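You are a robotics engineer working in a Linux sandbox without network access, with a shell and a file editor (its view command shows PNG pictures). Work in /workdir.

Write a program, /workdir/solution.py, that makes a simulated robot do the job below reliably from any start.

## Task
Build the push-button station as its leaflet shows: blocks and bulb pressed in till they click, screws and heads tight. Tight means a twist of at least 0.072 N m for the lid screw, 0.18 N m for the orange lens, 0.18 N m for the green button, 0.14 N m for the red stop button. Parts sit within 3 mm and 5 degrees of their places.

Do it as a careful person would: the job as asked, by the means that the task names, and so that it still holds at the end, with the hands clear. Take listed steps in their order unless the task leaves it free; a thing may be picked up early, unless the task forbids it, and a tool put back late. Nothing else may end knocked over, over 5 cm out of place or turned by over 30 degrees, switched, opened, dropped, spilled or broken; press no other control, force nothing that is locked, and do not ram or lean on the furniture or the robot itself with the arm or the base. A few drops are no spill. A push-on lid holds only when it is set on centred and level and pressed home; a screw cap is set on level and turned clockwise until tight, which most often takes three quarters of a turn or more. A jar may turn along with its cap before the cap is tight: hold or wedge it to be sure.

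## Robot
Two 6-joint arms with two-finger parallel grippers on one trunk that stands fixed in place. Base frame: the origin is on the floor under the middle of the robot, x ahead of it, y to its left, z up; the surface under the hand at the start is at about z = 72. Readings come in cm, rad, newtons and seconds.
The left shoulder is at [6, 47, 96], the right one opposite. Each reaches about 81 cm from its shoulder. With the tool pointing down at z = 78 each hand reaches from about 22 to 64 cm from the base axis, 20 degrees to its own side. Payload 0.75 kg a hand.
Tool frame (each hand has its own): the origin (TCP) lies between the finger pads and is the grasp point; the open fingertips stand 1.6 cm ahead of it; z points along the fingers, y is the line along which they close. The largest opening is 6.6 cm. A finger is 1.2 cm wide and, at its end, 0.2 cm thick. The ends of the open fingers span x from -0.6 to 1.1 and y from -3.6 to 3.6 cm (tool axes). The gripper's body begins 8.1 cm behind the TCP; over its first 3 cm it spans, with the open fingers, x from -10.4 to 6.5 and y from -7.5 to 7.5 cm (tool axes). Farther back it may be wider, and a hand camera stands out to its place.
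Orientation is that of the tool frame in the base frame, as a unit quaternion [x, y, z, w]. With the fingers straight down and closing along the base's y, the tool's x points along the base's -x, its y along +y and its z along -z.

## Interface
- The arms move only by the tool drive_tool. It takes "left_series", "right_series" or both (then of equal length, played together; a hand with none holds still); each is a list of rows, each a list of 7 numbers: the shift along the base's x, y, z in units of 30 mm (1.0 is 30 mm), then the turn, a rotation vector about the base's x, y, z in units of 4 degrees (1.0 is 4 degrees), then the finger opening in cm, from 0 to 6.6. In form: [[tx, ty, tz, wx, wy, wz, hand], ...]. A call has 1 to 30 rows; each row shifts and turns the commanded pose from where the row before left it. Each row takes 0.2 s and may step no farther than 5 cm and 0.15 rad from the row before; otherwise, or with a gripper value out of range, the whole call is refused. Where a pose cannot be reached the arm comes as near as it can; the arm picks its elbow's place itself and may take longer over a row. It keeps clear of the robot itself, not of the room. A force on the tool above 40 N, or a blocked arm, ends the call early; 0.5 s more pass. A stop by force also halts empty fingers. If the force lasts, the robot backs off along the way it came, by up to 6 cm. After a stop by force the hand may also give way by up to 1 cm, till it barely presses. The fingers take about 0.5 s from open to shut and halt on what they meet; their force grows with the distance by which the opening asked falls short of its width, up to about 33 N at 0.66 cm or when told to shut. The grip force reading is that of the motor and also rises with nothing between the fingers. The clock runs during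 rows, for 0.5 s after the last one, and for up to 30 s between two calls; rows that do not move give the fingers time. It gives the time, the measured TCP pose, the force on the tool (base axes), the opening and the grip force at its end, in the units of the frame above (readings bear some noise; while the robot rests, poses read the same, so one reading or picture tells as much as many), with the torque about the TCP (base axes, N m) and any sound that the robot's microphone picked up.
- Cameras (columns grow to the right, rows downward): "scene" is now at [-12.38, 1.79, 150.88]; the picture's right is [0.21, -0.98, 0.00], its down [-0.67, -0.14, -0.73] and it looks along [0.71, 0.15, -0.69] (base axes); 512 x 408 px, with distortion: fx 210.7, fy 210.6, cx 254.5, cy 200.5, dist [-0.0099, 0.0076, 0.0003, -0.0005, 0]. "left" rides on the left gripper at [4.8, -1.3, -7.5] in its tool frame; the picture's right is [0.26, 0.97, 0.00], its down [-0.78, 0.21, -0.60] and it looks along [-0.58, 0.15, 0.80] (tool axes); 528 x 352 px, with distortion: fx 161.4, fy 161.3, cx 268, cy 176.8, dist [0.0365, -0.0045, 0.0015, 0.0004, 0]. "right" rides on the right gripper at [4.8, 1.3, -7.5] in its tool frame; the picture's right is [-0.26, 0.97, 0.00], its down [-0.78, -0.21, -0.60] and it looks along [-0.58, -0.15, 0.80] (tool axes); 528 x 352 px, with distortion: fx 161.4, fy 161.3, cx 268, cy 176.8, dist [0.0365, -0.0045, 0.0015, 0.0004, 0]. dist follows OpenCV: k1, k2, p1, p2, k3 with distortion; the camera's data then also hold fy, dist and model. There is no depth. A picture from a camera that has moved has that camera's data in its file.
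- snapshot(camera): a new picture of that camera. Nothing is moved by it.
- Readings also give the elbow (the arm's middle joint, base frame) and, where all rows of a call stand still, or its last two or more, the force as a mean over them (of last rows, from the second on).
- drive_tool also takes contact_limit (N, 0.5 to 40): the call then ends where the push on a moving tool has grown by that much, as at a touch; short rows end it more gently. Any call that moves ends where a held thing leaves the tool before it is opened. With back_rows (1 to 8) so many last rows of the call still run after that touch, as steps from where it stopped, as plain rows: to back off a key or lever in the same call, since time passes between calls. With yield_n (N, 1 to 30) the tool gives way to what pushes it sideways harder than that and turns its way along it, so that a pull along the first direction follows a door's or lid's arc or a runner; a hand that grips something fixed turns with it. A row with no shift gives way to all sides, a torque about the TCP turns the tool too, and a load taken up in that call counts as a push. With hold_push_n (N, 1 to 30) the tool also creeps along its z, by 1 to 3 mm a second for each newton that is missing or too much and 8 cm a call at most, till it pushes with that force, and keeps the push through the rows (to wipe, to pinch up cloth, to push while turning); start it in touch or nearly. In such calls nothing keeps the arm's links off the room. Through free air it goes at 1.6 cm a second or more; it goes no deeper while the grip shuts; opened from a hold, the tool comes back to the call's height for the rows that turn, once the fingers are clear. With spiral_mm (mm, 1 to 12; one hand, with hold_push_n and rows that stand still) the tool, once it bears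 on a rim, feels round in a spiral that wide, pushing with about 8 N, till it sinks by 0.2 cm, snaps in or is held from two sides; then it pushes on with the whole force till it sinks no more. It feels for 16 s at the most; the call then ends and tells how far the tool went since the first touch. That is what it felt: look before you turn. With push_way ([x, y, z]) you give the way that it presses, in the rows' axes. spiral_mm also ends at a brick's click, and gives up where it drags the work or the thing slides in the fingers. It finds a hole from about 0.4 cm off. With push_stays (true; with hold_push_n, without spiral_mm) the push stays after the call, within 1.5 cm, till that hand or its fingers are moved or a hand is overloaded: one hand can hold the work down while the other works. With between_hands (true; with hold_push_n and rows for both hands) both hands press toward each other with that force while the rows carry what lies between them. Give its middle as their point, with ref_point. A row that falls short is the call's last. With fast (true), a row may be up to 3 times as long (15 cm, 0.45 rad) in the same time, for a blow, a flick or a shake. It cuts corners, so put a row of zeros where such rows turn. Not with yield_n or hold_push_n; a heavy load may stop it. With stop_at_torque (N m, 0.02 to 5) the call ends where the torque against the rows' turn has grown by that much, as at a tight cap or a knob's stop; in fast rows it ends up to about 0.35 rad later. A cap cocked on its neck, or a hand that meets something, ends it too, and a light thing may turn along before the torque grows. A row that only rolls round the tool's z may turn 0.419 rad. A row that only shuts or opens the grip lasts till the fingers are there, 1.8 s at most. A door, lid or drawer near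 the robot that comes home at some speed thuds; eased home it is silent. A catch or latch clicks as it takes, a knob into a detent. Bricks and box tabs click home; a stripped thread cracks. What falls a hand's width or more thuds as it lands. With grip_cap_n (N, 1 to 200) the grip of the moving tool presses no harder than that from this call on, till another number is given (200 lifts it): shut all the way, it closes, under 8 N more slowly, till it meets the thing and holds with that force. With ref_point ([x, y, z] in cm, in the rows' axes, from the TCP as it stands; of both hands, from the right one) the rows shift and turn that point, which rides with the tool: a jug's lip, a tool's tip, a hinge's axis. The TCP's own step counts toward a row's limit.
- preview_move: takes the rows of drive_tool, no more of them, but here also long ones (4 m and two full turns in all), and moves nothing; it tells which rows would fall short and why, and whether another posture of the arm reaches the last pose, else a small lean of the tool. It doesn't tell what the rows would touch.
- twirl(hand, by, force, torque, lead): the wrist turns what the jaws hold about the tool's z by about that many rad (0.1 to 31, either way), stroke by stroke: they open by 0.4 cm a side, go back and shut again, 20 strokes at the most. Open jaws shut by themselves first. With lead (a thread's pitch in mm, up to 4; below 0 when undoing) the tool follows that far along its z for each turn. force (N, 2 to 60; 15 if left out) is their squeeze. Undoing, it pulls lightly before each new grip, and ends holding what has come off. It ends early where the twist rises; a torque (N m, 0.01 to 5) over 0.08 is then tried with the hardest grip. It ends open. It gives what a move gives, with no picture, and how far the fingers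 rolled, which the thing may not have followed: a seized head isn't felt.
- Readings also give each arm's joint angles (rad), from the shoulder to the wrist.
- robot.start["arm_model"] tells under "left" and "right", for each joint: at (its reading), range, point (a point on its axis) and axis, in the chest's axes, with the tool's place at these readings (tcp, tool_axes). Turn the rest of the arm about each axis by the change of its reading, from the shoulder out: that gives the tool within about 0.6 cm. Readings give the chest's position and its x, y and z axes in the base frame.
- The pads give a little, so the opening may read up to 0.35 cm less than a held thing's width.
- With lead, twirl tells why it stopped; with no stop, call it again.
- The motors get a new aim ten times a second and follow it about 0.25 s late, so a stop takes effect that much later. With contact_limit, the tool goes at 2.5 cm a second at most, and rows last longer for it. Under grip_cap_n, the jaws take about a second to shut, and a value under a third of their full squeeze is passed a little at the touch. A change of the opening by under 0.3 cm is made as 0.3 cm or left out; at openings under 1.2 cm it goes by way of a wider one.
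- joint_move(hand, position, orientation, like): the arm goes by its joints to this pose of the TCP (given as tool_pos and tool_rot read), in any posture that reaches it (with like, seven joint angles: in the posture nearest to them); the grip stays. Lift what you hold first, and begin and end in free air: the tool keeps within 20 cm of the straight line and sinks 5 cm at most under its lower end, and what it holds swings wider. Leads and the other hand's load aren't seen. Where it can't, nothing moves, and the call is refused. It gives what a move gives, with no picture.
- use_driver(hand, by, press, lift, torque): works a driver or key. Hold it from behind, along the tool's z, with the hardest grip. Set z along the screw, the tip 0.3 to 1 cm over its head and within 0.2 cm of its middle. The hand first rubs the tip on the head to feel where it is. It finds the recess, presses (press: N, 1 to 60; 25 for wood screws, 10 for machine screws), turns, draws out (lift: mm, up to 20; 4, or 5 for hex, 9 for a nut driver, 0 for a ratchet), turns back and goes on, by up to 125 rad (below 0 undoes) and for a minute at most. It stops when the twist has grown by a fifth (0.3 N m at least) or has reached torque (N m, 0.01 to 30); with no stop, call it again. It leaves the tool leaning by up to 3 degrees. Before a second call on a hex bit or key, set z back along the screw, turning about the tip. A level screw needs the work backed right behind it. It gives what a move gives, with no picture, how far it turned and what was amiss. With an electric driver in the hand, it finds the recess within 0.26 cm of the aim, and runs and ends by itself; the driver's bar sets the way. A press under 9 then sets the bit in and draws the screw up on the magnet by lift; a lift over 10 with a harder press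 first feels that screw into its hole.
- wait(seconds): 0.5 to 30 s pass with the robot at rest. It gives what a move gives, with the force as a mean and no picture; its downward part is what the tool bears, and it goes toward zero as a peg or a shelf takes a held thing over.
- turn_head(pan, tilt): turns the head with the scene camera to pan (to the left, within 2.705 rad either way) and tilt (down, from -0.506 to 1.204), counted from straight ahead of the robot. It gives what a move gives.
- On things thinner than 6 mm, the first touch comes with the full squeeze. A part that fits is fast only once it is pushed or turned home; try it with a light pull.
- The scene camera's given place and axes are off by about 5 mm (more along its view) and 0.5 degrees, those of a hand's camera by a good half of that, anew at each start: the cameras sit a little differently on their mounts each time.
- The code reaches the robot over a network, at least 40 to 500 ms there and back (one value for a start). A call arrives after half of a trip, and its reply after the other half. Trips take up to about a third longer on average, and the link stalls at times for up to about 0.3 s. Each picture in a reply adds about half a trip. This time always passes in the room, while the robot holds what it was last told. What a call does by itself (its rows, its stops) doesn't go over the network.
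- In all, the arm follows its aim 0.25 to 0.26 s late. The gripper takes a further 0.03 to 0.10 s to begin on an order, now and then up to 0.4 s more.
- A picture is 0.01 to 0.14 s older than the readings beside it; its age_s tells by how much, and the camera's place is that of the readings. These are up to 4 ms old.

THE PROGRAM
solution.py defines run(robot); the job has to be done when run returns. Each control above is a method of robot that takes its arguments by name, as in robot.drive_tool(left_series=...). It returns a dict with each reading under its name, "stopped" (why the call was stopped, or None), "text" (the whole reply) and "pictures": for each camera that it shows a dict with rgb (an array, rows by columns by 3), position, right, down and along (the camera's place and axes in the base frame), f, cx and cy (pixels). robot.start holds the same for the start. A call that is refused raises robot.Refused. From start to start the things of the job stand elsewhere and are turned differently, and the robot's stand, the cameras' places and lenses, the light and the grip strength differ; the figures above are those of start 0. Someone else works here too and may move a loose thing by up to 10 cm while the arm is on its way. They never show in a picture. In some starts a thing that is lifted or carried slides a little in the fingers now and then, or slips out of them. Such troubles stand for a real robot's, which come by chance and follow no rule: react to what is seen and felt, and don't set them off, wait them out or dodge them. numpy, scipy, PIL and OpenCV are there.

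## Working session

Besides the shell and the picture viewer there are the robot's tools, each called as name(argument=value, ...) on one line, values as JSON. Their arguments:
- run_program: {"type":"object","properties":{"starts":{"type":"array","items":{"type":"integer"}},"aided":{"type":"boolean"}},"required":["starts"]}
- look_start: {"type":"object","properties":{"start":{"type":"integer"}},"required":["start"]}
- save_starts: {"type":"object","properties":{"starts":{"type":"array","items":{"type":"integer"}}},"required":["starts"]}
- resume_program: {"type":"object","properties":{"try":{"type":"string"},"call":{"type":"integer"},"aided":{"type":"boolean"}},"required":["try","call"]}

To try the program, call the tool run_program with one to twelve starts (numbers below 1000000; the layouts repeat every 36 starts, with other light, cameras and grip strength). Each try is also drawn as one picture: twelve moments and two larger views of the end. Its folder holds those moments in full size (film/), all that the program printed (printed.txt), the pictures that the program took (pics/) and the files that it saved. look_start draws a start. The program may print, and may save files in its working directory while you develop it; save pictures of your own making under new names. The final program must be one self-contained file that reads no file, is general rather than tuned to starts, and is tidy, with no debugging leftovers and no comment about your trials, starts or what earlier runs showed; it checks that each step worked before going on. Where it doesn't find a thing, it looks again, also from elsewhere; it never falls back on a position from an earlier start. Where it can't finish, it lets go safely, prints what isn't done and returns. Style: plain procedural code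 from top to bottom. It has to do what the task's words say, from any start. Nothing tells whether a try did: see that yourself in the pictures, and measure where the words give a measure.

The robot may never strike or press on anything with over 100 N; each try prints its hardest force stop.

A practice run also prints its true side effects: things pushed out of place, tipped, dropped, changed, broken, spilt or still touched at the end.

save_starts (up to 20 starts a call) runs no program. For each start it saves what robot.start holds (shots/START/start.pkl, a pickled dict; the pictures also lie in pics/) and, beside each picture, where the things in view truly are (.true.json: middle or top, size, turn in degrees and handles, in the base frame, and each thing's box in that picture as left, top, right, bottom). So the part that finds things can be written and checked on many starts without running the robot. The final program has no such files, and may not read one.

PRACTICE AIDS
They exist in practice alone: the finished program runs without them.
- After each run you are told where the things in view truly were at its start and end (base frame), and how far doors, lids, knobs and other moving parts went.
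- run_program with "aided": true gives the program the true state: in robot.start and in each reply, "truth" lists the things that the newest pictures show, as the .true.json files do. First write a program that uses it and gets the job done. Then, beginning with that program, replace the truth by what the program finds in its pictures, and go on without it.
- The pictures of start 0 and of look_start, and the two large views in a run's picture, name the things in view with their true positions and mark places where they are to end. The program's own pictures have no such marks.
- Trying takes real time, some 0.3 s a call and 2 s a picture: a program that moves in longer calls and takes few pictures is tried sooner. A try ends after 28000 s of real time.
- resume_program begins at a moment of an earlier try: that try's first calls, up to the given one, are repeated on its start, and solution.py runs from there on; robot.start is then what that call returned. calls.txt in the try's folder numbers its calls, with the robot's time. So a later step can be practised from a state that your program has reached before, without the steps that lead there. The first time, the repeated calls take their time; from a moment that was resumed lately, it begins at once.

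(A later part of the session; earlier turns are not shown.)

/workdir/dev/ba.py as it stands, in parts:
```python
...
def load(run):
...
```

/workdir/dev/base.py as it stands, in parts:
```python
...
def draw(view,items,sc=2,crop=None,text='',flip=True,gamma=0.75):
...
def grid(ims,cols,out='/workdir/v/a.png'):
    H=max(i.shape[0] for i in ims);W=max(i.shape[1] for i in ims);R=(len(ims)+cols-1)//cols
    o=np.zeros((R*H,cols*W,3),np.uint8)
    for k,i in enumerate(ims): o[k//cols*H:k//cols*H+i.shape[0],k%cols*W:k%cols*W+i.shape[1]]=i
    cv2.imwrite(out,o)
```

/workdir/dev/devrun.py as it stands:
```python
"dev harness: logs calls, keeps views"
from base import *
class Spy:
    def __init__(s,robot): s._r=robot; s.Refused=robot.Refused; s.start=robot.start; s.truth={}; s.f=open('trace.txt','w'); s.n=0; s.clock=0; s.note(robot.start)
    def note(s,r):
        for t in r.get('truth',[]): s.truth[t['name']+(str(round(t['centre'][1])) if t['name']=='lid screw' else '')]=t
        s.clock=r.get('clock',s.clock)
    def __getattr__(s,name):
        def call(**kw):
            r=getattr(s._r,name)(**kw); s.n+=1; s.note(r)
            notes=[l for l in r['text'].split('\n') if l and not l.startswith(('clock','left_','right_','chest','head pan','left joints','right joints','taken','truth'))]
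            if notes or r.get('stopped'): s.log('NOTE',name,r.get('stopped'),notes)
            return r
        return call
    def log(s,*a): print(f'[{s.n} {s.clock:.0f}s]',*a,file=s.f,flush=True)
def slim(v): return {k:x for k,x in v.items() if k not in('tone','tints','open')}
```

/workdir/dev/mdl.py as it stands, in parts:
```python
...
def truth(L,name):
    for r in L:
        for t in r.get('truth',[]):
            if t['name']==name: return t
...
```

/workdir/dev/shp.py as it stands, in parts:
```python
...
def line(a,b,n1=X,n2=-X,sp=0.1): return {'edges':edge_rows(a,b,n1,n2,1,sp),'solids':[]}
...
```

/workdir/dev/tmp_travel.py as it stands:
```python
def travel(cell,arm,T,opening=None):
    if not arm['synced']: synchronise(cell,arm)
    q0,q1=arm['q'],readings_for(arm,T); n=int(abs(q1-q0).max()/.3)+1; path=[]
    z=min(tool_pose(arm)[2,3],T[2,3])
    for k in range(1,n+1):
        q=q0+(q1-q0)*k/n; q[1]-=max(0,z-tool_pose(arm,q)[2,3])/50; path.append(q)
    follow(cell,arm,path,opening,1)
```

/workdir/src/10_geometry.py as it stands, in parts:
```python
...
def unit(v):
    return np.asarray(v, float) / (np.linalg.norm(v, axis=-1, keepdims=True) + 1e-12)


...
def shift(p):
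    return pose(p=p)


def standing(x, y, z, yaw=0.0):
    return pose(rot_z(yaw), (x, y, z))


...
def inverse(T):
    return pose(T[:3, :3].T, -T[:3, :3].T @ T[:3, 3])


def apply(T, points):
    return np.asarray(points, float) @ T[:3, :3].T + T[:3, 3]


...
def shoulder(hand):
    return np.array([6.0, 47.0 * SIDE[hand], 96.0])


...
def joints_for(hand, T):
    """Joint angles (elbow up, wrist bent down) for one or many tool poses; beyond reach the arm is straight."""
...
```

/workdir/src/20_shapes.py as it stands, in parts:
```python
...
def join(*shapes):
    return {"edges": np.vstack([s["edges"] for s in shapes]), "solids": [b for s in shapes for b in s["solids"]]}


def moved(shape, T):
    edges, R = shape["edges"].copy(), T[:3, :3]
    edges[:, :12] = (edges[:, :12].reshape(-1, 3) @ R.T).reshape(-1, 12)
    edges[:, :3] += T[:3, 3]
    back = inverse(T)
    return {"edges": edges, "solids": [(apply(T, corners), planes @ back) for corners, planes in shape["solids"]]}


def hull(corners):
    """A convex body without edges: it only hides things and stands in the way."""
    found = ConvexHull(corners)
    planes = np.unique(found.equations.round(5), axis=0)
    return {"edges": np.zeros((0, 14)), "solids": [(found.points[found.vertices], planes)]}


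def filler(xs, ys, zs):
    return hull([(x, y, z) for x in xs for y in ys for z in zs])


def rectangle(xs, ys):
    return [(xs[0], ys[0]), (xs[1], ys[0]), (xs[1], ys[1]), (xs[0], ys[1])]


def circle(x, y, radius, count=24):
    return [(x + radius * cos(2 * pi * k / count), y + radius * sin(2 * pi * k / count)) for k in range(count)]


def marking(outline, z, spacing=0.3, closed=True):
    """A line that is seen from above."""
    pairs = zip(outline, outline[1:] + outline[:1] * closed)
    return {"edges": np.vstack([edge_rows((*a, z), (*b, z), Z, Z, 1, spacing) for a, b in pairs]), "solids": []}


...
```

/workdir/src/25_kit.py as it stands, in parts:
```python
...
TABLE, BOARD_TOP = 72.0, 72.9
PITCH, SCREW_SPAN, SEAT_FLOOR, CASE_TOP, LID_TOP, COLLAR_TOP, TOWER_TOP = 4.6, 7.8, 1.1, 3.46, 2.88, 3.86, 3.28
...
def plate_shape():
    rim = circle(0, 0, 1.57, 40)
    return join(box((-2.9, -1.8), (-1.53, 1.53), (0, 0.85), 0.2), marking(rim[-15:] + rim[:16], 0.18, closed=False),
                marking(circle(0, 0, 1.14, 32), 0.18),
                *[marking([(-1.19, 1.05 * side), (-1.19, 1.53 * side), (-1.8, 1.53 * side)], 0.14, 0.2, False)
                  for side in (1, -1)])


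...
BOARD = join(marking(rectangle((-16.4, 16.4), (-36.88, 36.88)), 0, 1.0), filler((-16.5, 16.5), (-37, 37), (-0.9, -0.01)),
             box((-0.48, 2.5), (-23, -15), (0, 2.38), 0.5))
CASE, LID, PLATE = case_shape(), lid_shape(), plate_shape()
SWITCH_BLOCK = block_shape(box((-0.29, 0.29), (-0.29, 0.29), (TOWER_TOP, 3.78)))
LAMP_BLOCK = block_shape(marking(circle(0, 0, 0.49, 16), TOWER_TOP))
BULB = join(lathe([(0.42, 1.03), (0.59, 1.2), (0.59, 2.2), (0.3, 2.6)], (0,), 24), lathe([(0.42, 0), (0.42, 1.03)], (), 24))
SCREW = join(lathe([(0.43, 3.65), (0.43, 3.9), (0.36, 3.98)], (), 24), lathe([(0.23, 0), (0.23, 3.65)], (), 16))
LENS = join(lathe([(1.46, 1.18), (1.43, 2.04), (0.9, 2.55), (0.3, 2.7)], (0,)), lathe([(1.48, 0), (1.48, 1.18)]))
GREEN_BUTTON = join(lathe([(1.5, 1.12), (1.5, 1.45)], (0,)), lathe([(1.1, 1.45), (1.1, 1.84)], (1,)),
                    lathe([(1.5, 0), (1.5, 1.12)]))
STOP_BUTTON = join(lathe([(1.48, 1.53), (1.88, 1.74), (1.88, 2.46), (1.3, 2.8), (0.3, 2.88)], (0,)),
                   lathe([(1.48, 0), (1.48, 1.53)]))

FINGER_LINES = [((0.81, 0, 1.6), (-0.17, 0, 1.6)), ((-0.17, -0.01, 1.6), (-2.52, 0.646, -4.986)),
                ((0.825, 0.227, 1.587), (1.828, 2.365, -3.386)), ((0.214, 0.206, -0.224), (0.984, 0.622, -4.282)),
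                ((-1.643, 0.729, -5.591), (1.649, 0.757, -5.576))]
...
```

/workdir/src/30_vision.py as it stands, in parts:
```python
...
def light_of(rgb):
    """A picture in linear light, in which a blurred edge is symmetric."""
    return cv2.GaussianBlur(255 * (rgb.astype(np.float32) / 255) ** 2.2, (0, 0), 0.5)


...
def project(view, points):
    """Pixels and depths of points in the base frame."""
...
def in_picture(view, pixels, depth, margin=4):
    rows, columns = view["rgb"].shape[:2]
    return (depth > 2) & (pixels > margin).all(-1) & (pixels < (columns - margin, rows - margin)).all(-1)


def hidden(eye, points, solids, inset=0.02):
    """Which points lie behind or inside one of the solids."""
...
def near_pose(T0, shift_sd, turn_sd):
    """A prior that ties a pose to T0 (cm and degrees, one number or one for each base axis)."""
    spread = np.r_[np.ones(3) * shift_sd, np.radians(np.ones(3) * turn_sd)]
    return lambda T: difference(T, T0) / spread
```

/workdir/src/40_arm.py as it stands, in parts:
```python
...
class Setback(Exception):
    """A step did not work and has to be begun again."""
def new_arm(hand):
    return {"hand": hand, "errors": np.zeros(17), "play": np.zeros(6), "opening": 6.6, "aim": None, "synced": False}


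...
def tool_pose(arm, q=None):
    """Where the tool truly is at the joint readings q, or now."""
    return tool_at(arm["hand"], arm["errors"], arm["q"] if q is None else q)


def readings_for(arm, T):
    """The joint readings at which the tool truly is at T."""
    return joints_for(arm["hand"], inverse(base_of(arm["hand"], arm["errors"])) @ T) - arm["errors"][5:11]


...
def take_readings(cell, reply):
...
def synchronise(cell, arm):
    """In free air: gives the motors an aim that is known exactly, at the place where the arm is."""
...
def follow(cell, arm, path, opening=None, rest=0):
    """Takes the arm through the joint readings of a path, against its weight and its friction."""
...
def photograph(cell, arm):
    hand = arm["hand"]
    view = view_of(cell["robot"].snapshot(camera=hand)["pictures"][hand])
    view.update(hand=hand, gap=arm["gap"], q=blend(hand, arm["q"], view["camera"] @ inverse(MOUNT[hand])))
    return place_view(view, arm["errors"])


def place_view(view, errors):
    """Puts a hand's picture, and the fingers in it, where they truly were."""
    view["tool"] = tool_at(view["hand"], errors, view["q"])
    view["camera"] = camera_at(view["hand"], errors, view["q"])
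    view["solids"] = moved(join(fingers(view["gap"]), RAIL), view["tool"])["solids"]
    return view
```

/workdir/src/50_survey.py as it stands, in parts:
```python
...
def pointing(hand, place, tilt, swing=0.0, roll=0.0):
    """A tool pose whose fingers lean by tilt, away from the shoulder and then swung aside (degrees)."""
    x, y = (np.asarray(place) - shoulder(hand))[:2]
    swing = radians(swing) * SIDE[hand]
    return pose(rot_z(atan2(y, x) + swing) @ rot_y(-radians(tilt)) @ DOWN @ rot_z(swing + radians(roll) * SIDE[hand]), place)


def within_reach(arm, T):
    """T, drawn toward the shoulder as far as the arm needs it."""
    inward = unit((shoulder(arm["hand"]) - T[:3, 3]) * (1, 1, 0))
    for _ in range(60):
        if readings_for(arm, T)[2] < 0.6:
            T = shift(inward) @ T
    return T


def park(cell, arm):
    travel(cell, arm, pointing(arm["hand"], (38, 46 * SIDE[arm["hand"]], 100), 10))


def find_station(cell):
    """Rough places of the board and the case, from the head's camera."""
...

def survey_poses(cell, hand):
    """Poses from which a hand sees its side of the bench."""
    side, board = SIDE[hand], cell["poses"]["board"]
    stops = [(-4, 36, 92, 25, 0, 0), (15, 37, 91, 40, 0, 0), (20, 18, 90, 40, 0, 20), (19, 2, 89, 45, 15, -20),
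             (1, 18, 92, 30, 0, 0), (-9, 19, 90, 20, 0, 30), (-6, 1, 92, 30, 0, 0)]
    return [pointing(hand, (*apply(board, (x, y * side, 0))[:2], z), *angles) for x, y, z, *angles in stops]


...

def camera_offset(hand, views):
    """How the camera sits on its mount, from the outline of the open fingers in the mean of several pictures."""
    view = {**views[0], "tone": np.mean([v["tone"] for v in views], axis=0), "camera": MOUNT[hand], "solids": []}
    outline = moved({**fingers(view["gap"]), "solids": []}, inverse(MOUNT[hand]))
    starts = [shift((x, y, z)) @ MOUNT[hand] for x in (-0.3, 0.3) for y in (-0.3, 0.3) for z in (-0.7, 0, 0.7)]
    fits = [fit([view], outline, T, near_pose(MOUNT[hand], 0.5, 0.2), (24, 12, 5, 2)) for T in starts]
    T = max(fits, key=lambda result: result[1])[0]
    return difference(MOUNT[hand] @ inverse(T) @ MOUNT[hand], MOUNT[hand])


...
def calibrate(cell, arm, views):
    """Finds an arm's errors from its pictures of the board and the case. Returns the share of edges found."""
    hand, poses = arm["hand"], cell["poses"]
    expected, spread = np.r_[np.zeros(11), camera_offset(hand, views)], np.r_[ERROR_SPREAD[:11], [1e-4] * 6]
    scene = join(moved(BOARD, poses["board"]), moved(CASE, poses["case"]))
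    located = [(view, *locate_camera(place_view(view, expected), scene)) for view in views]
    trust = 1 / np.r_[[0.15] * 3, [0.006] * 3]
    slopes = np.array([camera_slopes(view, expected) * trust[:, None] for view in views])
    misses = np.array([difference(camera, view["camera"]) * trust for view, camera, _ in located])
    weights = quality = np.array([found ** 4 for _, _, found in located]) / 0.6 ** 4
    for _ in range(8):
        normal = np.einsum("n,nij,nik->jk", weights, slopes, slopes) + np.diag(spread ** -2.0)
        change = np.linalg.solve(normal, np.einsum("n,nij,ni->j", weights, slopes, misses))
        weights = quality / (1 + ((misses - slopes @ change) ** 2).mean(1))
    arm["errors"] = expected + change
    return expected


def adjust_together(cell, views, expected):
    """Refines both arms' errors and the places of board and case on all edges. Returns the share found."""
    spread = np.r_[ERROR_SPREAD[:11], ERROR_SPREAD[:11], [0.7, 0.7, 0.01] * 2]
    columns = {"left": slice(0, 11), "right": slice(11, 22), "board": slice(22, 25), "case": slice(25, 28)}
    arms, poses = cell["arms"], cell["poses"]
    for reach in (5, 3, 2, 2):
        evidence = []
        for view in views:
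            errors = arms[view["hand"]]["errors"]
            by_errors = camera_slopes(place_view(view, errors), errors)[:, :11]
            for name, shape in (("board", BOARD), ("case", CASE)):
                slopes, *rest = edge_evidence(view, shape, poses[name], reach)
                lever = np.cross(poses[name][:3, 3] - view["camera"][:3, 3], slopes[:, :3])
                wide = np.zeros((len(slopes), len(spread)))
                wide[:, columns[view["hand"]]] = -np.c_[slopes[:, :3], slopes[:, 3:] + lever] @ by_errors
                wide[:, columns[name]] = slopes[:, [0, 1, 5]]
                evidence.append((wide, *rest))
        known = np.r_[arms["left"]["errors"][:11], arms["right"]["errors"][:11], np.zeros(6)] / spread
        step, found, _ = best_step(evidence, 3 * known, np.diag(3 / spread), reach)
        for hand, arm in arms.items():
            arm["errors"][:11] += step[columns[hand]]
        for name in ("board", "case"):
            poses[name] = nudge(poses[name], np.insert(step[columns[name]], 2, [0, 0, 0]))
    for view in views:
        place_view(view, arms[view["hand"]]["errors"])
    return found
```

View /workdir/v/a.png

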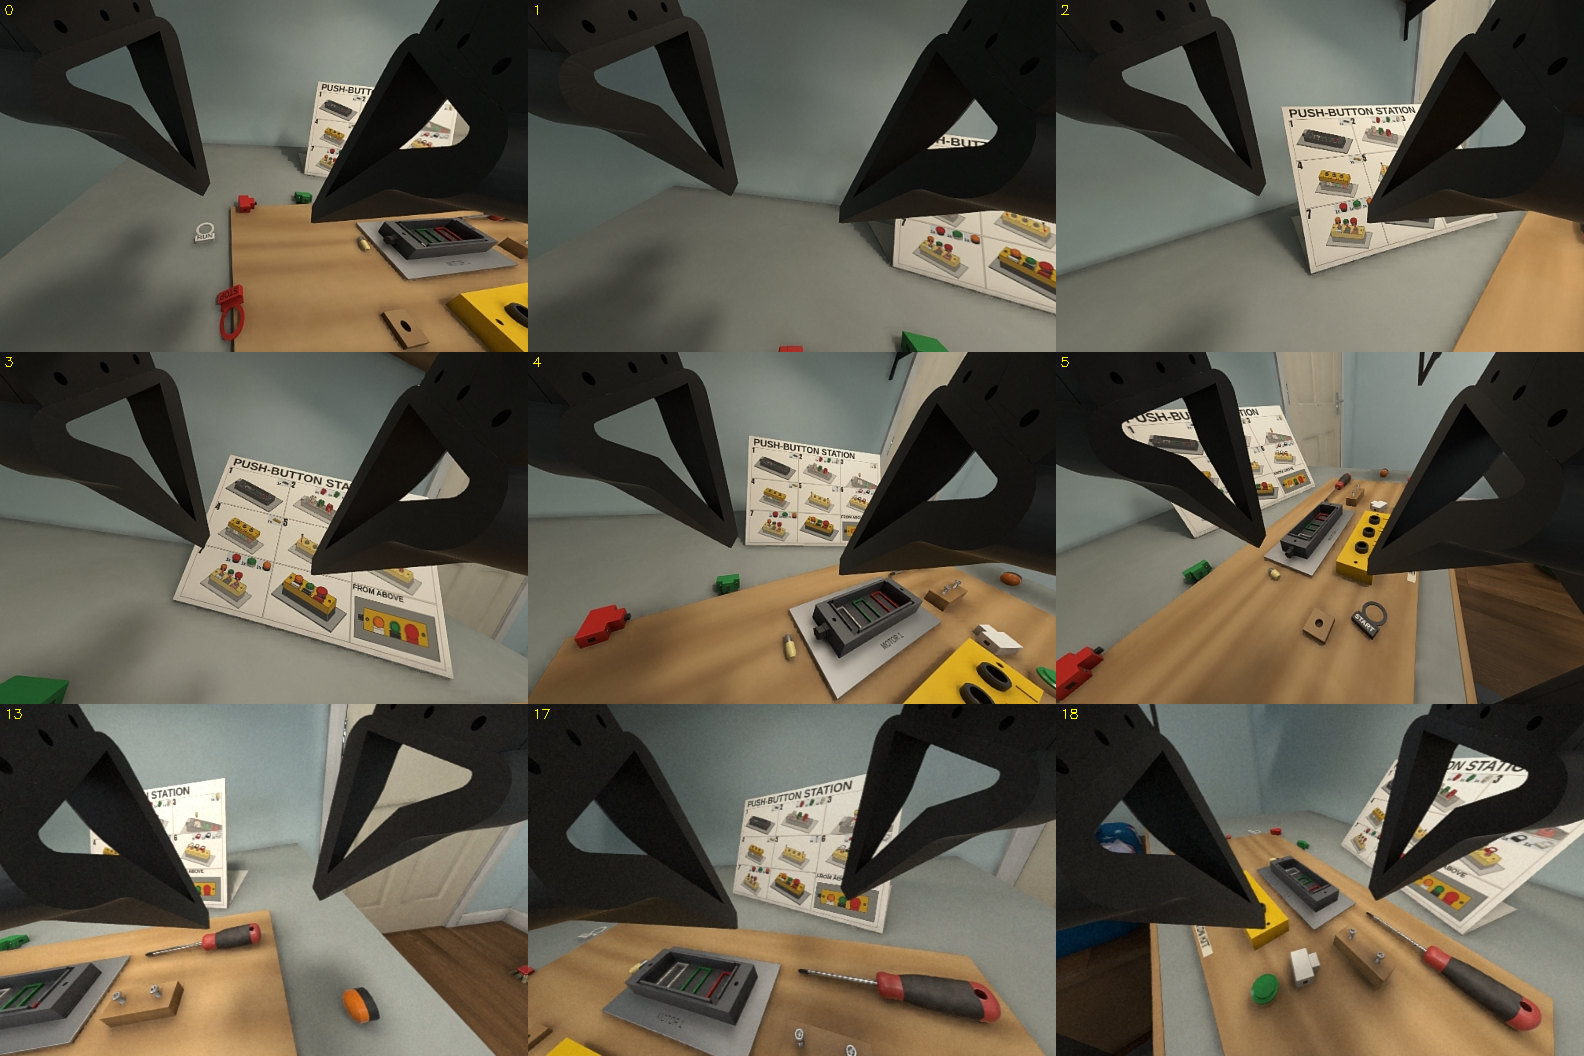

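```bash
cd /workdir; df -h . | tail -1; python - <<'E'
import json,glob,numpy as np
out=[]
for s in range(36):
    th={}
    for f in glob.glob(f'shots/{s}/pics/*.true.json'):
        for t in json.load(open(f))['things']: th[t['name']]=t
    c=np.array(th['button kit board']['centre']); l=th['button station leaflet']; d=th.get('red screwdriver')
    out.append(np.r_[np.array(l['centre'])[:2]-c[:2],l['yaw'],(np.array(d['centre'])-c)[:2] if d else [9,-24.5]])
    if s==0: print(l,d,[n for n in th])
out=np.array(out); print(out.min(0),out.max(0)); print(out[np.argsort(out[:,0])[:6],:3].round(1).tolist())
E
cd dev; cat > s2.py <<'E'
from base import *
D=pickle.load(open(f'/workdir/runs/010_start5/survey.pkl','rb')); V=D['views']; B=D['poses']['board']
H=box((-1.5,1.5),(-1.5,1.5),(0,.7)); T=B@shift((-5,16.5,0))
L=marking(rectangle((-1.1,1.1),(-5,5)),0); TL=B@shift((-15,0,0))
ims=[]
for v in V:
    for t,h in ((T,H),(TL,L)):
        p,d=project(v,t[:3,3])
        if in_picture(v,p,d,25) and not hidden(v['camera'][:3,3],t[None,:3,3],v['solids'])[0] and d<24: ims.append(draw(v,[(h,t)],sc=3,crop=(t[:3,3],40)))
grid(ims[:12],6)
E
python s2.py
```

```text
/dev/vda        252G  2.3G   79G   3% /Traceback (most recent call last):
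  File "<stdin>", line 7, in <module>
KeyError: 'button station leaflet'
```

View /workdir/v/a.png

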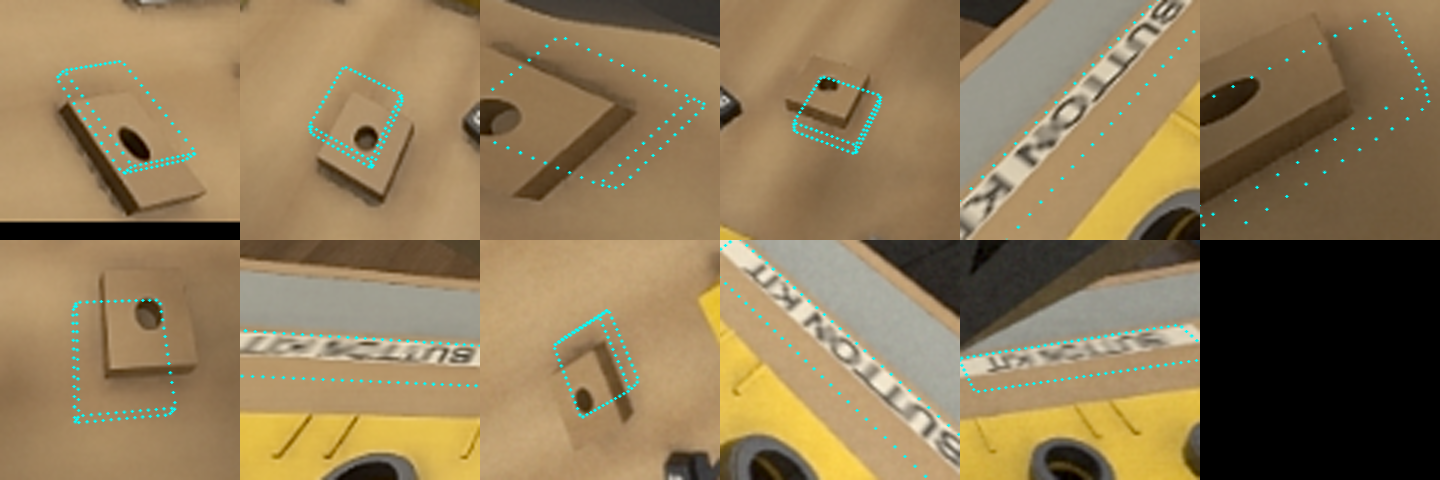

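```bash
cd /workdir; python - <<'E'
import json,glob,numpy as np
out=[]
for s in range(36):
    th={}
    for f in glob.glob(f'shots/{s}/pics/*.true.json'):
        for t in json.load(open(f))['things']: th[t['name']]=t
    if 'button station leaflet' not in th: continue
    c=np.array(th['button kit board']['centre']); l=th['button station leaflet']; d=th.get('red screwdriver')
    out.append(np.r_[np.array(l['centre'])[:2]-c[:2],l['yaw'],(np.array(d['centre'])-c)[:2] if d else [9,-24.5]])
print(l,d,len(out))
out=np.array(out); print(out.min(0),out.max(0)); print(out[np.argsort(out[:,0])[:6],:3].round(1).tolist())
E
cd dev; cat > s2.py <<'E'
from base import *
for s in (5,0,14):
    D=pickle.load(open(f'/workdir/runs/010_start{s}/survey.pkl','rb')); V=D['views']; B=D['poses']['board']
    for v in V: v['tone']=light_of(v['rgb'])
    H=join(marking(rectangle((-1.5,1.5),(-1.5,1.5)),0),marking(circle(0,0,.5),0)); T=B@shift((-6,17,0.8))
    T,f,_=fit(V[:13],H,T,near_pose(T,.5,1),(5,3,2)); print((inverse(B)@T)[:3,3],f, D['truth'].get('button station leaflet'),B[:2,3])
E
python s2.py
```

```text
{'name': 'button station leaflet', 'centre': [76.0, 4.5, 85.3], 'size': [42.0, 19.3, 26.5], 'yaw': -96.0, 'tilt': 0, 'foot_top_z': [72.0, 98.5], 'box': [36, 193, 252, 362]} {'name': 'red screwdriver', 'centre': [50.3, -24.5, 74.4], 'size': [20.4, 3.4, 3.1], 'yaw': 90.0, 'tilt': 0, 'foot_top_z': [72.9, 76.0], 'handles': [[50.3, -30.1, 74.4]], 'box': [-5, 91, 54, 109]} 2
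[ 31.9  -7.2 -96.    9.  -24.5] [ 34.7   4.5 -89.    9.  -24.5]
[[31.9, -7.2, -89.0], [34.7, 4.5, -96.0]]
[-6.008 17.125  0.483] 0.3515381788331042 {'name': 'button station leaflet', 'centre': [81.0, -14.9, 85.3], 'size': [42.0, 19.3, 26.5], 'yaw': -107.0, 'tilt': 0, 'foot_top_z': [72.0, 98.5]} [45.863 -4.878]
[-5.955 17.271  0.627] 0.39318803228857885 {'name': 'button station leaflet', 'centre': [81.0, 2.1, 85.3], 'size': [42.0, 19.3, 26.5], 'yaw': -85.0, 'tilt': 0, 'foot_top_z': [72.0, 98.5]} [46.44  0.14]
[-5.997 17.269  0.25 ] 0.34913231154448987 {'name': 'button station leaflet', 'centre': [79.5, -11.4, 85.3], 'size': [42.0, 19.3, 26.5], 'yaw': -88.0, 'tilt': 0, 'foot_top_z': [72.0, 98.5]} [46.032 -5.322]
```

```bash
cd /workdir; rm -rf src_old; rm dev/tmp_travel.py; python - <<'E'
s=open('src/25_kit.py').read()
s=s.replace('''    rim = circle(0, 0, 1.57, 40)
    return join(box((-2.9, -1.8), (-1.53, 1.53), (0, 0.85), 0.2), marking(rim[-15:] + rim[:16], 0.18, closed=False),
                marking(circle(0, 0, 1.14, 32), 0.18),
''','''    rim, bore = circle(0, 0, 1.57, 40), circle(0, 0, 1.14, 40)
    ring = [hull([(*line[k - j], z) for line in (rim, bore) for j in (0, 2, 4) for z in (0, 0.18)]) for k in range(0, 40, 4)]
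    return join(box((-2.9, -1.8), (-1.53, 1.53), (0, 0.85), 0.2), filler((-1.8, -1.19), (-1.53, 1.53), (0, 0.14)), *ring,
                marking(rim[-15:] + rim[:16], 0.18, closed=False), marking(bore, 0.18),
''')
s=s.replace('''
FINGER_LINES =''','''
BULB_HOLDER = filler((-7.5, -4.5), (15.7, 18.7), (0, 0.8))
SCREWDRIVER = join(filler((7.2, 10.8), (-35, -22.5), (0, 3.2)), filler((8.4, 9.6), (-22.5, -14), (0, 1.9)))
LABEL = filler((-16.3, -14.8), (-5.8, 5.8), (-0.2, 0.1))
LEAFLET = hull([(x, y, z) for x, z in ((22, -1), (35, 26), (45, -1)) for y in (-33, 27)])
FIXTURES = join(BOARD, BULB_HOLDER, SCREWDRIVER, LABEL)

FINGER_LINES =''')
open('src/25_kit.py','w').write(s)
s=open('src/50_survey.py').read()
a=s.index('def within_reach'); b=s.index('def park')
s=s[:a]+'''def viewpoint(cell, arm, spot, ahead, tilt=0.0, swing=0.0, roll=0.0):
    """A tool pose that points at a spot from a distance; it leans or stands back as far as reach and room ask."""
    room, cloud = relief(cell)["wide"], np.vstack([finger_points(6.6), BODY_POINTS])
    for _ in range(60):
        T = pointing(arm["hand"], spot, tilt, swing, roll) @ shift(-ahead * Z)
        q = readings_for(arm, T)
        if q[2] < 0.6 or q[1] > 1.15:
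            tilt, ahead = (tilt + 3, ahead) if tilt < 50 else (tilt, ahead + 1)
        elif clearance(room, T, cloud) < 1.5:
            ahead += 1
        else:
            break
    return T


'''+s[b:]
a=s.index('def survey_poses'); b=s.index('def camera_offset')
s=s[:a]+'''def survey_poses(cell, arm):
    """Poses from which a hand sees its side of the bench."""
    side, board = SIDE[arm["hand"]], cell["poses"]["board"]
    stops = [(-12, 38, 20, 0, 0, 0), (2, 40, 20, 0, 0, 60), (15, 35, 20, 10, 0, -20), (15, 20, 19, 10, 0, -30),
             (13, 4, 19, 20, 0, -40), (0, 20, 19, 0, 0, 40), (-13, 20, 19, 0, 0, -30), (-13, 2, 19, 0, 0, -50)]
    return [viewpoint(cell, arm, apply(board, (x, y * side, 0)), *rest) for x, y, *rest in stops]


def calibration_poses(cell, arm):
    """Poses from which a hand sees the case, with its wrist bent and rolled in many ways."""
    side, case = SIDE[arm["hand"]], cell["poses"]["case"]
    stops = [(-7, -4, 11, 35, -60, -60), (-7, 8, 9, 0, 0, -150), (3, 7, 10, 35, 70, -70), (5, -4, 10, 40, 0, 0),
             (-1, 1, 10, 20, 0, 80), (-12, 14, 10, -20, 0, 150)]
    return [viewpoint(cell, arm, apply(case, (x, y * side, 4)), *rest) for x, y, *rest in stops]


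def look_from(cell, arm, poses):
    views = []
    for T in poses:
        travel(cell, arm, T, 6.6)
        views.append(photograph(cell, arm))
    return views


'''+s[b:]
s=s.replace('''    """Finds an arm's errors from its pictures of the board and the case. Returns the share of edges found."""''','''    """Finds an arm's errors from its pictures of the board and the case."""''').replace('''    arm["errors"] = expected + change
    return expected
''','''    arm["errors"] = expected + change
''').replace('def adjust_together(cell, views, expected):','def adjust_together(cell, views):')
s+='''

def get_bearings(cell):
    """Finds the station and calibrates both arms. Returns the pictures of the bench that were taken for it."""
    for arm in cell["arms"].values():
        park(cell, arm)
    for _ in range(3):
        find_station(cell)
        views = []
        for arm in cell["arms"].values():
            own = look_from(cell, arm, survey_poses(cell, arm) + calibration_poses(cell, arm))
            calibrate(cell, arm, own)
            park(cell, arm)
            views += own
        if adjust_together(cell, views) > 0.5:
            return views
    raise Setback("the arms could not be calibrated")
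'''
open('src/50_survey.py','w').write(s)
s=open('src/40_arm.py').read()
s=s.replace('''"opening": 6.6, "aim": None, "synced": False}''','''"opening": 6.6, "aim": None, "synced": False,
            "holds": None, "in hand": None}''')
open('src/40_arm.py','w').write(s)
E
cat > src/27_parts.py <<'E'
# ---------------------------------------------------------------- the parts
# A kind of part has: how many of its solids carry its colour, the sides that it can rest on (as the part's own
# upward direction), in how many turns it looks the same, and its grips (middle, closing axis, width, cost).

def kind(shape, tinted, rests, turns, grips):
    return {"shape": shape, "tinted": shape["solids"][:tinted], "rests": unit(rests), "turns": turns, "grips": grips,
            "corners": np.vstack([corners for corners, _ in shape["solids"]])}


def block_kind(shape):
    return kind(shape, 2, [Z, Y, X], 2, [((0, 0, 2.8), X, 1.78, 0), ((0, 0, 2.3), Y, 1.78, 0), ((0, 0, 1.2), Y, 1.78, 0.2),
                                         ((0, 0, 1.2), X, 3.78, 0.2)])


def head_kind(shape, tinted, height, width, lean):
    return kind(shape, tinted, [Z, X + lean * Z, -Z], ROUND, [((0, 0, height), Y, width, 0)])


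ROUND = 24
LAMP, SWITCH = block_kind(LAMP_BLOCK), block_kind(SWITCH_BLOCK)
PILOT_BULB = kind(BULB, 1, [X + 0.14 * Z, Z], ROUND, [((0, 0, 1.9), Y, 1.18, 0)])
COVER = kind(LID, 1, [Z], 1, [((0, 0, 3.6), axis, 2.18, 0) for axis in (X, Y)])
LID_SCREW = kind(SCREW, 2, [X + 0.055 * Z], ROUND, [((0, 0, 3.8), Y, 0.86, 0)])
LEGEND = kind(PLATE, 12, [Z, -Z - 0.2 * X], 1, [((-2.35, 0, 0.7), Y, 3.06, 0), ((-2.35, 0, 0.8), X, 1.1, 0.5)])

PARTS = {
    "white lamp block": {**LAMP, "colour": "white", "place": (0, PITCH, SEAT_FLOOR)},
    "green switch block": {**SWITCH, "colour": "green", "place": (0, 0, SEAT_FLOOR)},
    "red switch block": {**SWITCH, "colour": "red", "place": (0, -PITCH, SEAT_FLOOR)},
    "bulb": {**PILOT_BULB, "colour": "cream", "place": (0, PITCH, SEAT_FLOOR + TOWER_TOP - 1.0)},
    "lid": {**COVER, "colour": "yellow", "place": (0, 0, CASE_TOP)},
    "left screw": {**LID_SCREW, "colour": "steel", "place": (0, SCREW_SPAN, CASE_TOP + LID_TOP - 3.65)},
    "right screw": {**LID_SCREW, "colour": "steel", "place": (0, -SCREW_SPAN, CASE_TOP + LID_TOP - 3.65)},
    "white plate": {**LEGEND, "colour": "white", "place": (0, PITCH, CASE_TOP + LID_TOP)},
    "black plate": {**LEGEND, "colour": "black", "place": (0, 0, CASE_TOP + LID_TOP)},
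    "red plate": {**LEGEND, "colour": "red", "place": (0, -PITCH, CASE_TOP + LID_TOP)},
    "green button": {**head_kind(GREEN_BUTTON, 2, 0.9, 3.0, 0), "colour": "green", "place": (0, 0, CASE_TOP + LID_TOP + 0.18)},
    "orange lens": {**head_kind(LENS, 1, 1.2, 2.96, 0), "colour": "orange", "place": (0, PITCH, CASE_TOP + LID_TOP + 0.18)},
    "red stop button": {**head_kind(STOP_BUTTON, 1, 2.1, 3.76, 0.23), "colour": "red",
                        "place": (0, -PITCH, CASE_TOP + LID_TOP + 0.18)},
}
E
cat > src/45_room.py <<'E'
# ---------------------------------------------------------------- what stands in the way
# A relief is a map of the highest thing over each spot of the bench.

MAP_CORNER, MAP_STEP, MAP_SIZE = np.array([10.0, -70.0]), 0.2, (450, 700)
BODY_POINTS = np.array([(x, y, -8.1) for x in np.linspace(-10.4, 6.5, 7) for y in np.linspace(-7.5, 7.5, 6)]
                       + [(x, y, -20) for x in (-5, 5) for y in (-4, 4)])


def finger_points(gap):
    return np.array([(x, side * (gap / 2 + y), 1.6 - back)
                     for back in (0, 0.3, 0.6, 1, 1.5, 2.1, 2.8, 3.6, 4.6, 6.2) for side in (1, -1)
                     for x in np.linspace(-0.17 - 0.36 * back, 0.81 + 0.28 * back, 3)
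                     for y in (0.1 * back, min(0.22 + 0.43 * back, 2.8))])


def solids_about(cell, without=()):
    """The solids of everything that is known to lie on the bench."""
    shapes = {"board": FIXTURES, "case": CASE}
    return [(apply(T, corners), planes @ inverse(T)) for name, T in cell["poses"].items() if name not in without
            for corners, planes in (shapes.get(name) or PARTS[name]["shape"])["solids"]]


def widened(heights, radius):
    return cv2.dilate(heights, cv2.getStructuringElement(cv2.MORPH_ELLIPSE, (2 * round(radius / MAP_STEP) + 1,) * 2))


def relief(cell, without=()):
    """The relief as it is ("fine"), and with a margin and the leaflet's stand ("wide")."""
    fine = np.full(MAP_SIZE, TABLE, np.float32)
    for corners, _ in sorted(solids_about(cell, without), key=lambda solid: solid[0][:, 2].max()):
        outline = cv2.convexHull(((corners[:, 1::-1] - MAP_CORNER[::-1]) / MAP_STEP * 16).astype(np.int32))
        cv2.fillConvexPoly(fine, outline, corners[:, 2].max(), shift=4)
    wide = widened(fine, 1.6)
    if "board" in cell["poses"]:
        planes = moved(LEAFLET, cell["poses"]["board"])["solids"][0][1]
        a, b, c, d = planes[planes[:, 0].argmin()]
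        x, y = (np.indices(MAP_SIZE, np.float32).T * MAP_STEP + MAP_CORNER).T
        wide = np.maximum(wide, np.minimum(-(a * x + b * y + d) / c, 99) * (np.abs(y - cell["poses"]["board"][1, 3] + 3) < 30))
    return {"fine": fine, "wide": wide}


def height_at(heights, points):
    cells = np.rint((points[..., :2] - MAP_CORNER) / MAP_STEP).astype(int)
    return heights[cells[..., 0].clip(0, MAP_SIZE[0] - 1), cells[..., 1].clip(0, MAP_SIZE[1] - 1)]


def clearance(heights, T, points):
    """How high above a relief the lowest of some points is, for one pose of them or for many."""
    placed = points @ np.swapaxes(T[..., :3, :3], -1, -2) + T[..., None, :3, 3]
    return (placed[..., 2] - height_at(heights, placed)).min(-1)


def travel(cell, arm, T, opening=None):
    """Takes the tool to T by its joints, lifting it and what it holds over all that lies on the way."""
    if not arm["synced"]:
        synchronise(cell, arm)
    start, end = arm["q"], readings_for(arm, T)
    path = np.linspace(start, end, int((np.abs(end - start) / (0.06, 0.06, 0.1, 0.14, 0.12, 0.14)).max()) + 2)
    cloud = [finger_points(arm["gap"]), BODY_POINTS] + ([] if opening is None else [finger_points(opening)])
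    if arm["holds"]:
        cloud.append(apply(arm["in hand"], PARTS[arm["holds"]]["shape"]["edges"][::4, :3]))
    room, tools = relief(cell)["wide"], np.array([tool_pose(arm, q) for q in path])
    lifts = np.pad((1.5 - clearance(room, tools, np.vstack(cloud))).clip(0, 15), 1)
    lifts = np.max([lifts[:-2], lifts[1:-1], lifts[2:]], axis=0)
    lifts = np.minimum(np.maximum.accumulate(lifts), np.maximum.accumulate(lifts[::-1])[::-1])
    path[:, 1] -= lifts / np.linalg.norm((tools[:, :3, 3] - shoulder(arm["hand"]))[:, :2], axis=1)
    follow(cell, arm, [*path, end], opening)
E
cat > dev/cov.py <<'E'
from base import *
ims=[]
for cx,cy in ((45.3,0),(55.3,0),(50.3,10)):
    cell={'poses':{'case':standing(cx,cy,BOARD_TOP),'board':standing(cx-4,cy,BOARD_TOP)}}
    xs,ys=np.meshgrid(np.arange(85,15,-.5),np.arange(60,-60,-.5),indexing='ij'); P=np.stack([xs,ys,0*xs+73.5],-1).reshape(-1,3); n=np.zeros(len(P))
    for h in SIDE:
        arm=new_arm(h)
        for T in survey_poses(cell,arm)+calibration_poses(cell,arm)*0:
            v=dict(rgb=np.zeros((352,528,3)),lens=np.array([[161,0,264],[0,161,176],[0,0,1.]]),dist=np.zeros(5),hand=h,gap=6.6,q=joints_for(h,T)); place_view(v,arm['errors'])
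            eye=v['camera'][:3,3]; n+=in_picture(v,*project(v,P),12)&~hidden(eye,P,v['solids'])&(np.linalg.norm(P-eye,axis=1)<38)
        if cx>55: print(np.array([np.r_[T[:3,3],joints_for(h,T)] for T in survey_poses(cell,arm)+calibration_poses(cell,arm)]).round(1)) if h=='left' else 0
    im=cv2.resize(cv2.applyColorMap((n.reshape(xs.shape).clip(0,5)*51).astype(np.uint8),cv2.COLORMAP_VIRIDIS),None,fx=2,fy=2,interpolation=0)
    f=lambda x,y:(int((60-y)*4),int((85-x)*4)); cv2.rectangle(im,f(cx-20.5,cy-37),f(cx+12.5,cy+37),(0,0,255)); ims.append(im)
grid(ims,3)
E
cd dev; python cov.py
```

```text
[[ 39.3  38.   92.9   0.3   0.    2.   -0.    1.1  -0. ]
 [ 53.3  40.   92.9   0.1   0.5   1.4  -0.    1.3  -1. ]
 [ 62.9  35.7  92.6   0.2   0.7   0.9  -0.    1.3   0.3]
 [ 62.4  21.7  91.4   0.4   0.9   0.6  -0.    1.4   0.5]
 [ 58.3   8.4  90.4   0.6   0.9   0.7  -0.    1.1   0.7]
 [ 51.3  20.   91.9   0.5   0.7   1.1  -0.    1.4  -0.7]
 [ 38.3  20.   91.9   0.7   0.3   1.7  -0.    1.2   0.5]
 [ 38.3   2.   91.9   0.9   0.8   0.8  -0.    1.5   0.9]
 [ 50.7   2.4  85.6   0.6   1.1   0.6   0.7   1.3   0.6]
 [ 48.3   8.   85.9   0.7   0.9   0.7  -0.    1.5   2.6]
 [ 17.  -19.4 118.    1.6   0.9   0.2  -1.    2.3   1.6]
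 [ 55.6   0.4  84.6   0.8   0.9   1.   -0.    0.5  -0. ]
 [ 51.8   3.4  86.3   0.8   0.9   0.9  -0.    1.   -1.4]
 [ 45.5  12.1  86.5   0.7   1.    0.6  -0.    1.8  -2.6]]
```

View /workdir/v/a.png

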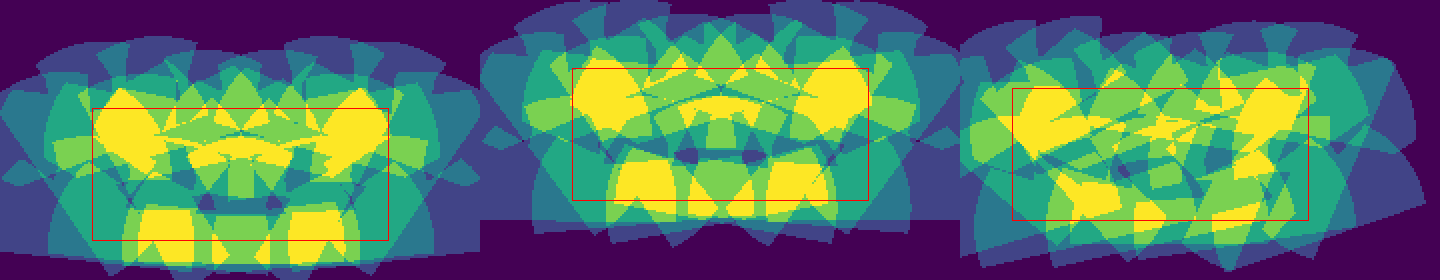

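```bash
cd /workdir; python - <<'E'
s=open('src/50_survey.py').read()
s=s.replace('''            tilt, ahead = (tilt + 3, ahead) if tilt < 50 else (tilt, ahead + 1)
''','''            tilt, swing, ahead = min(tilt + 3, 50), 0.9 * swing, ahead + (tilt == 50)
''')
s=s.replace('''def look_from(''','''def close_poses(cell, arm, spot, turn=0):
    """Poses from which a hand sees a spot from near by and from three sides."""
    return [viewpoint(cell, arm, spot, 6, tilt, swing, turn - swing) for tilt, swing in ((15, 70), (0, 0), (15, -70))]


def look_from(''')
open('src/50_survey.py','w').write(s)
E
cat > solution.py <<'E'
import sys; sys.path.insert(0,'/workdir/dev')
from devrun import *
def run(robot):
    robot=Spy(robot)
    cell={"robot":robot,"arms":{h:new_arm(h) for h in SIDE},"poses":{},"clicks":0}
    take_readings(cell,robot.start)
    views=[slim(v) for v in get_bearings(cell)]; truth=dict(robot.truth); close={}
    todo=[(n,np.array(t['centre'])) for n,t in truth.items() if not any(k in n for k in('board','case','leaflet','screwdriver'))]
    for h,arm in cell['arms'].items():
        for n,c in sorted(todo,key=lambda x:x[1][0]):
            if (c[1]>0)==(h=='left'): close[n]=[slim(v) for v in look_from(cell,arm,close_poses(cell,arm,c))]
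        park(cell,arm)
    pickle.dump(dict(views=views,close=close,poses=cell['poses'],arms=cell['arms'],truth=truth),open('survey.pkl','wb'))
E
```

```text
(no output)
```

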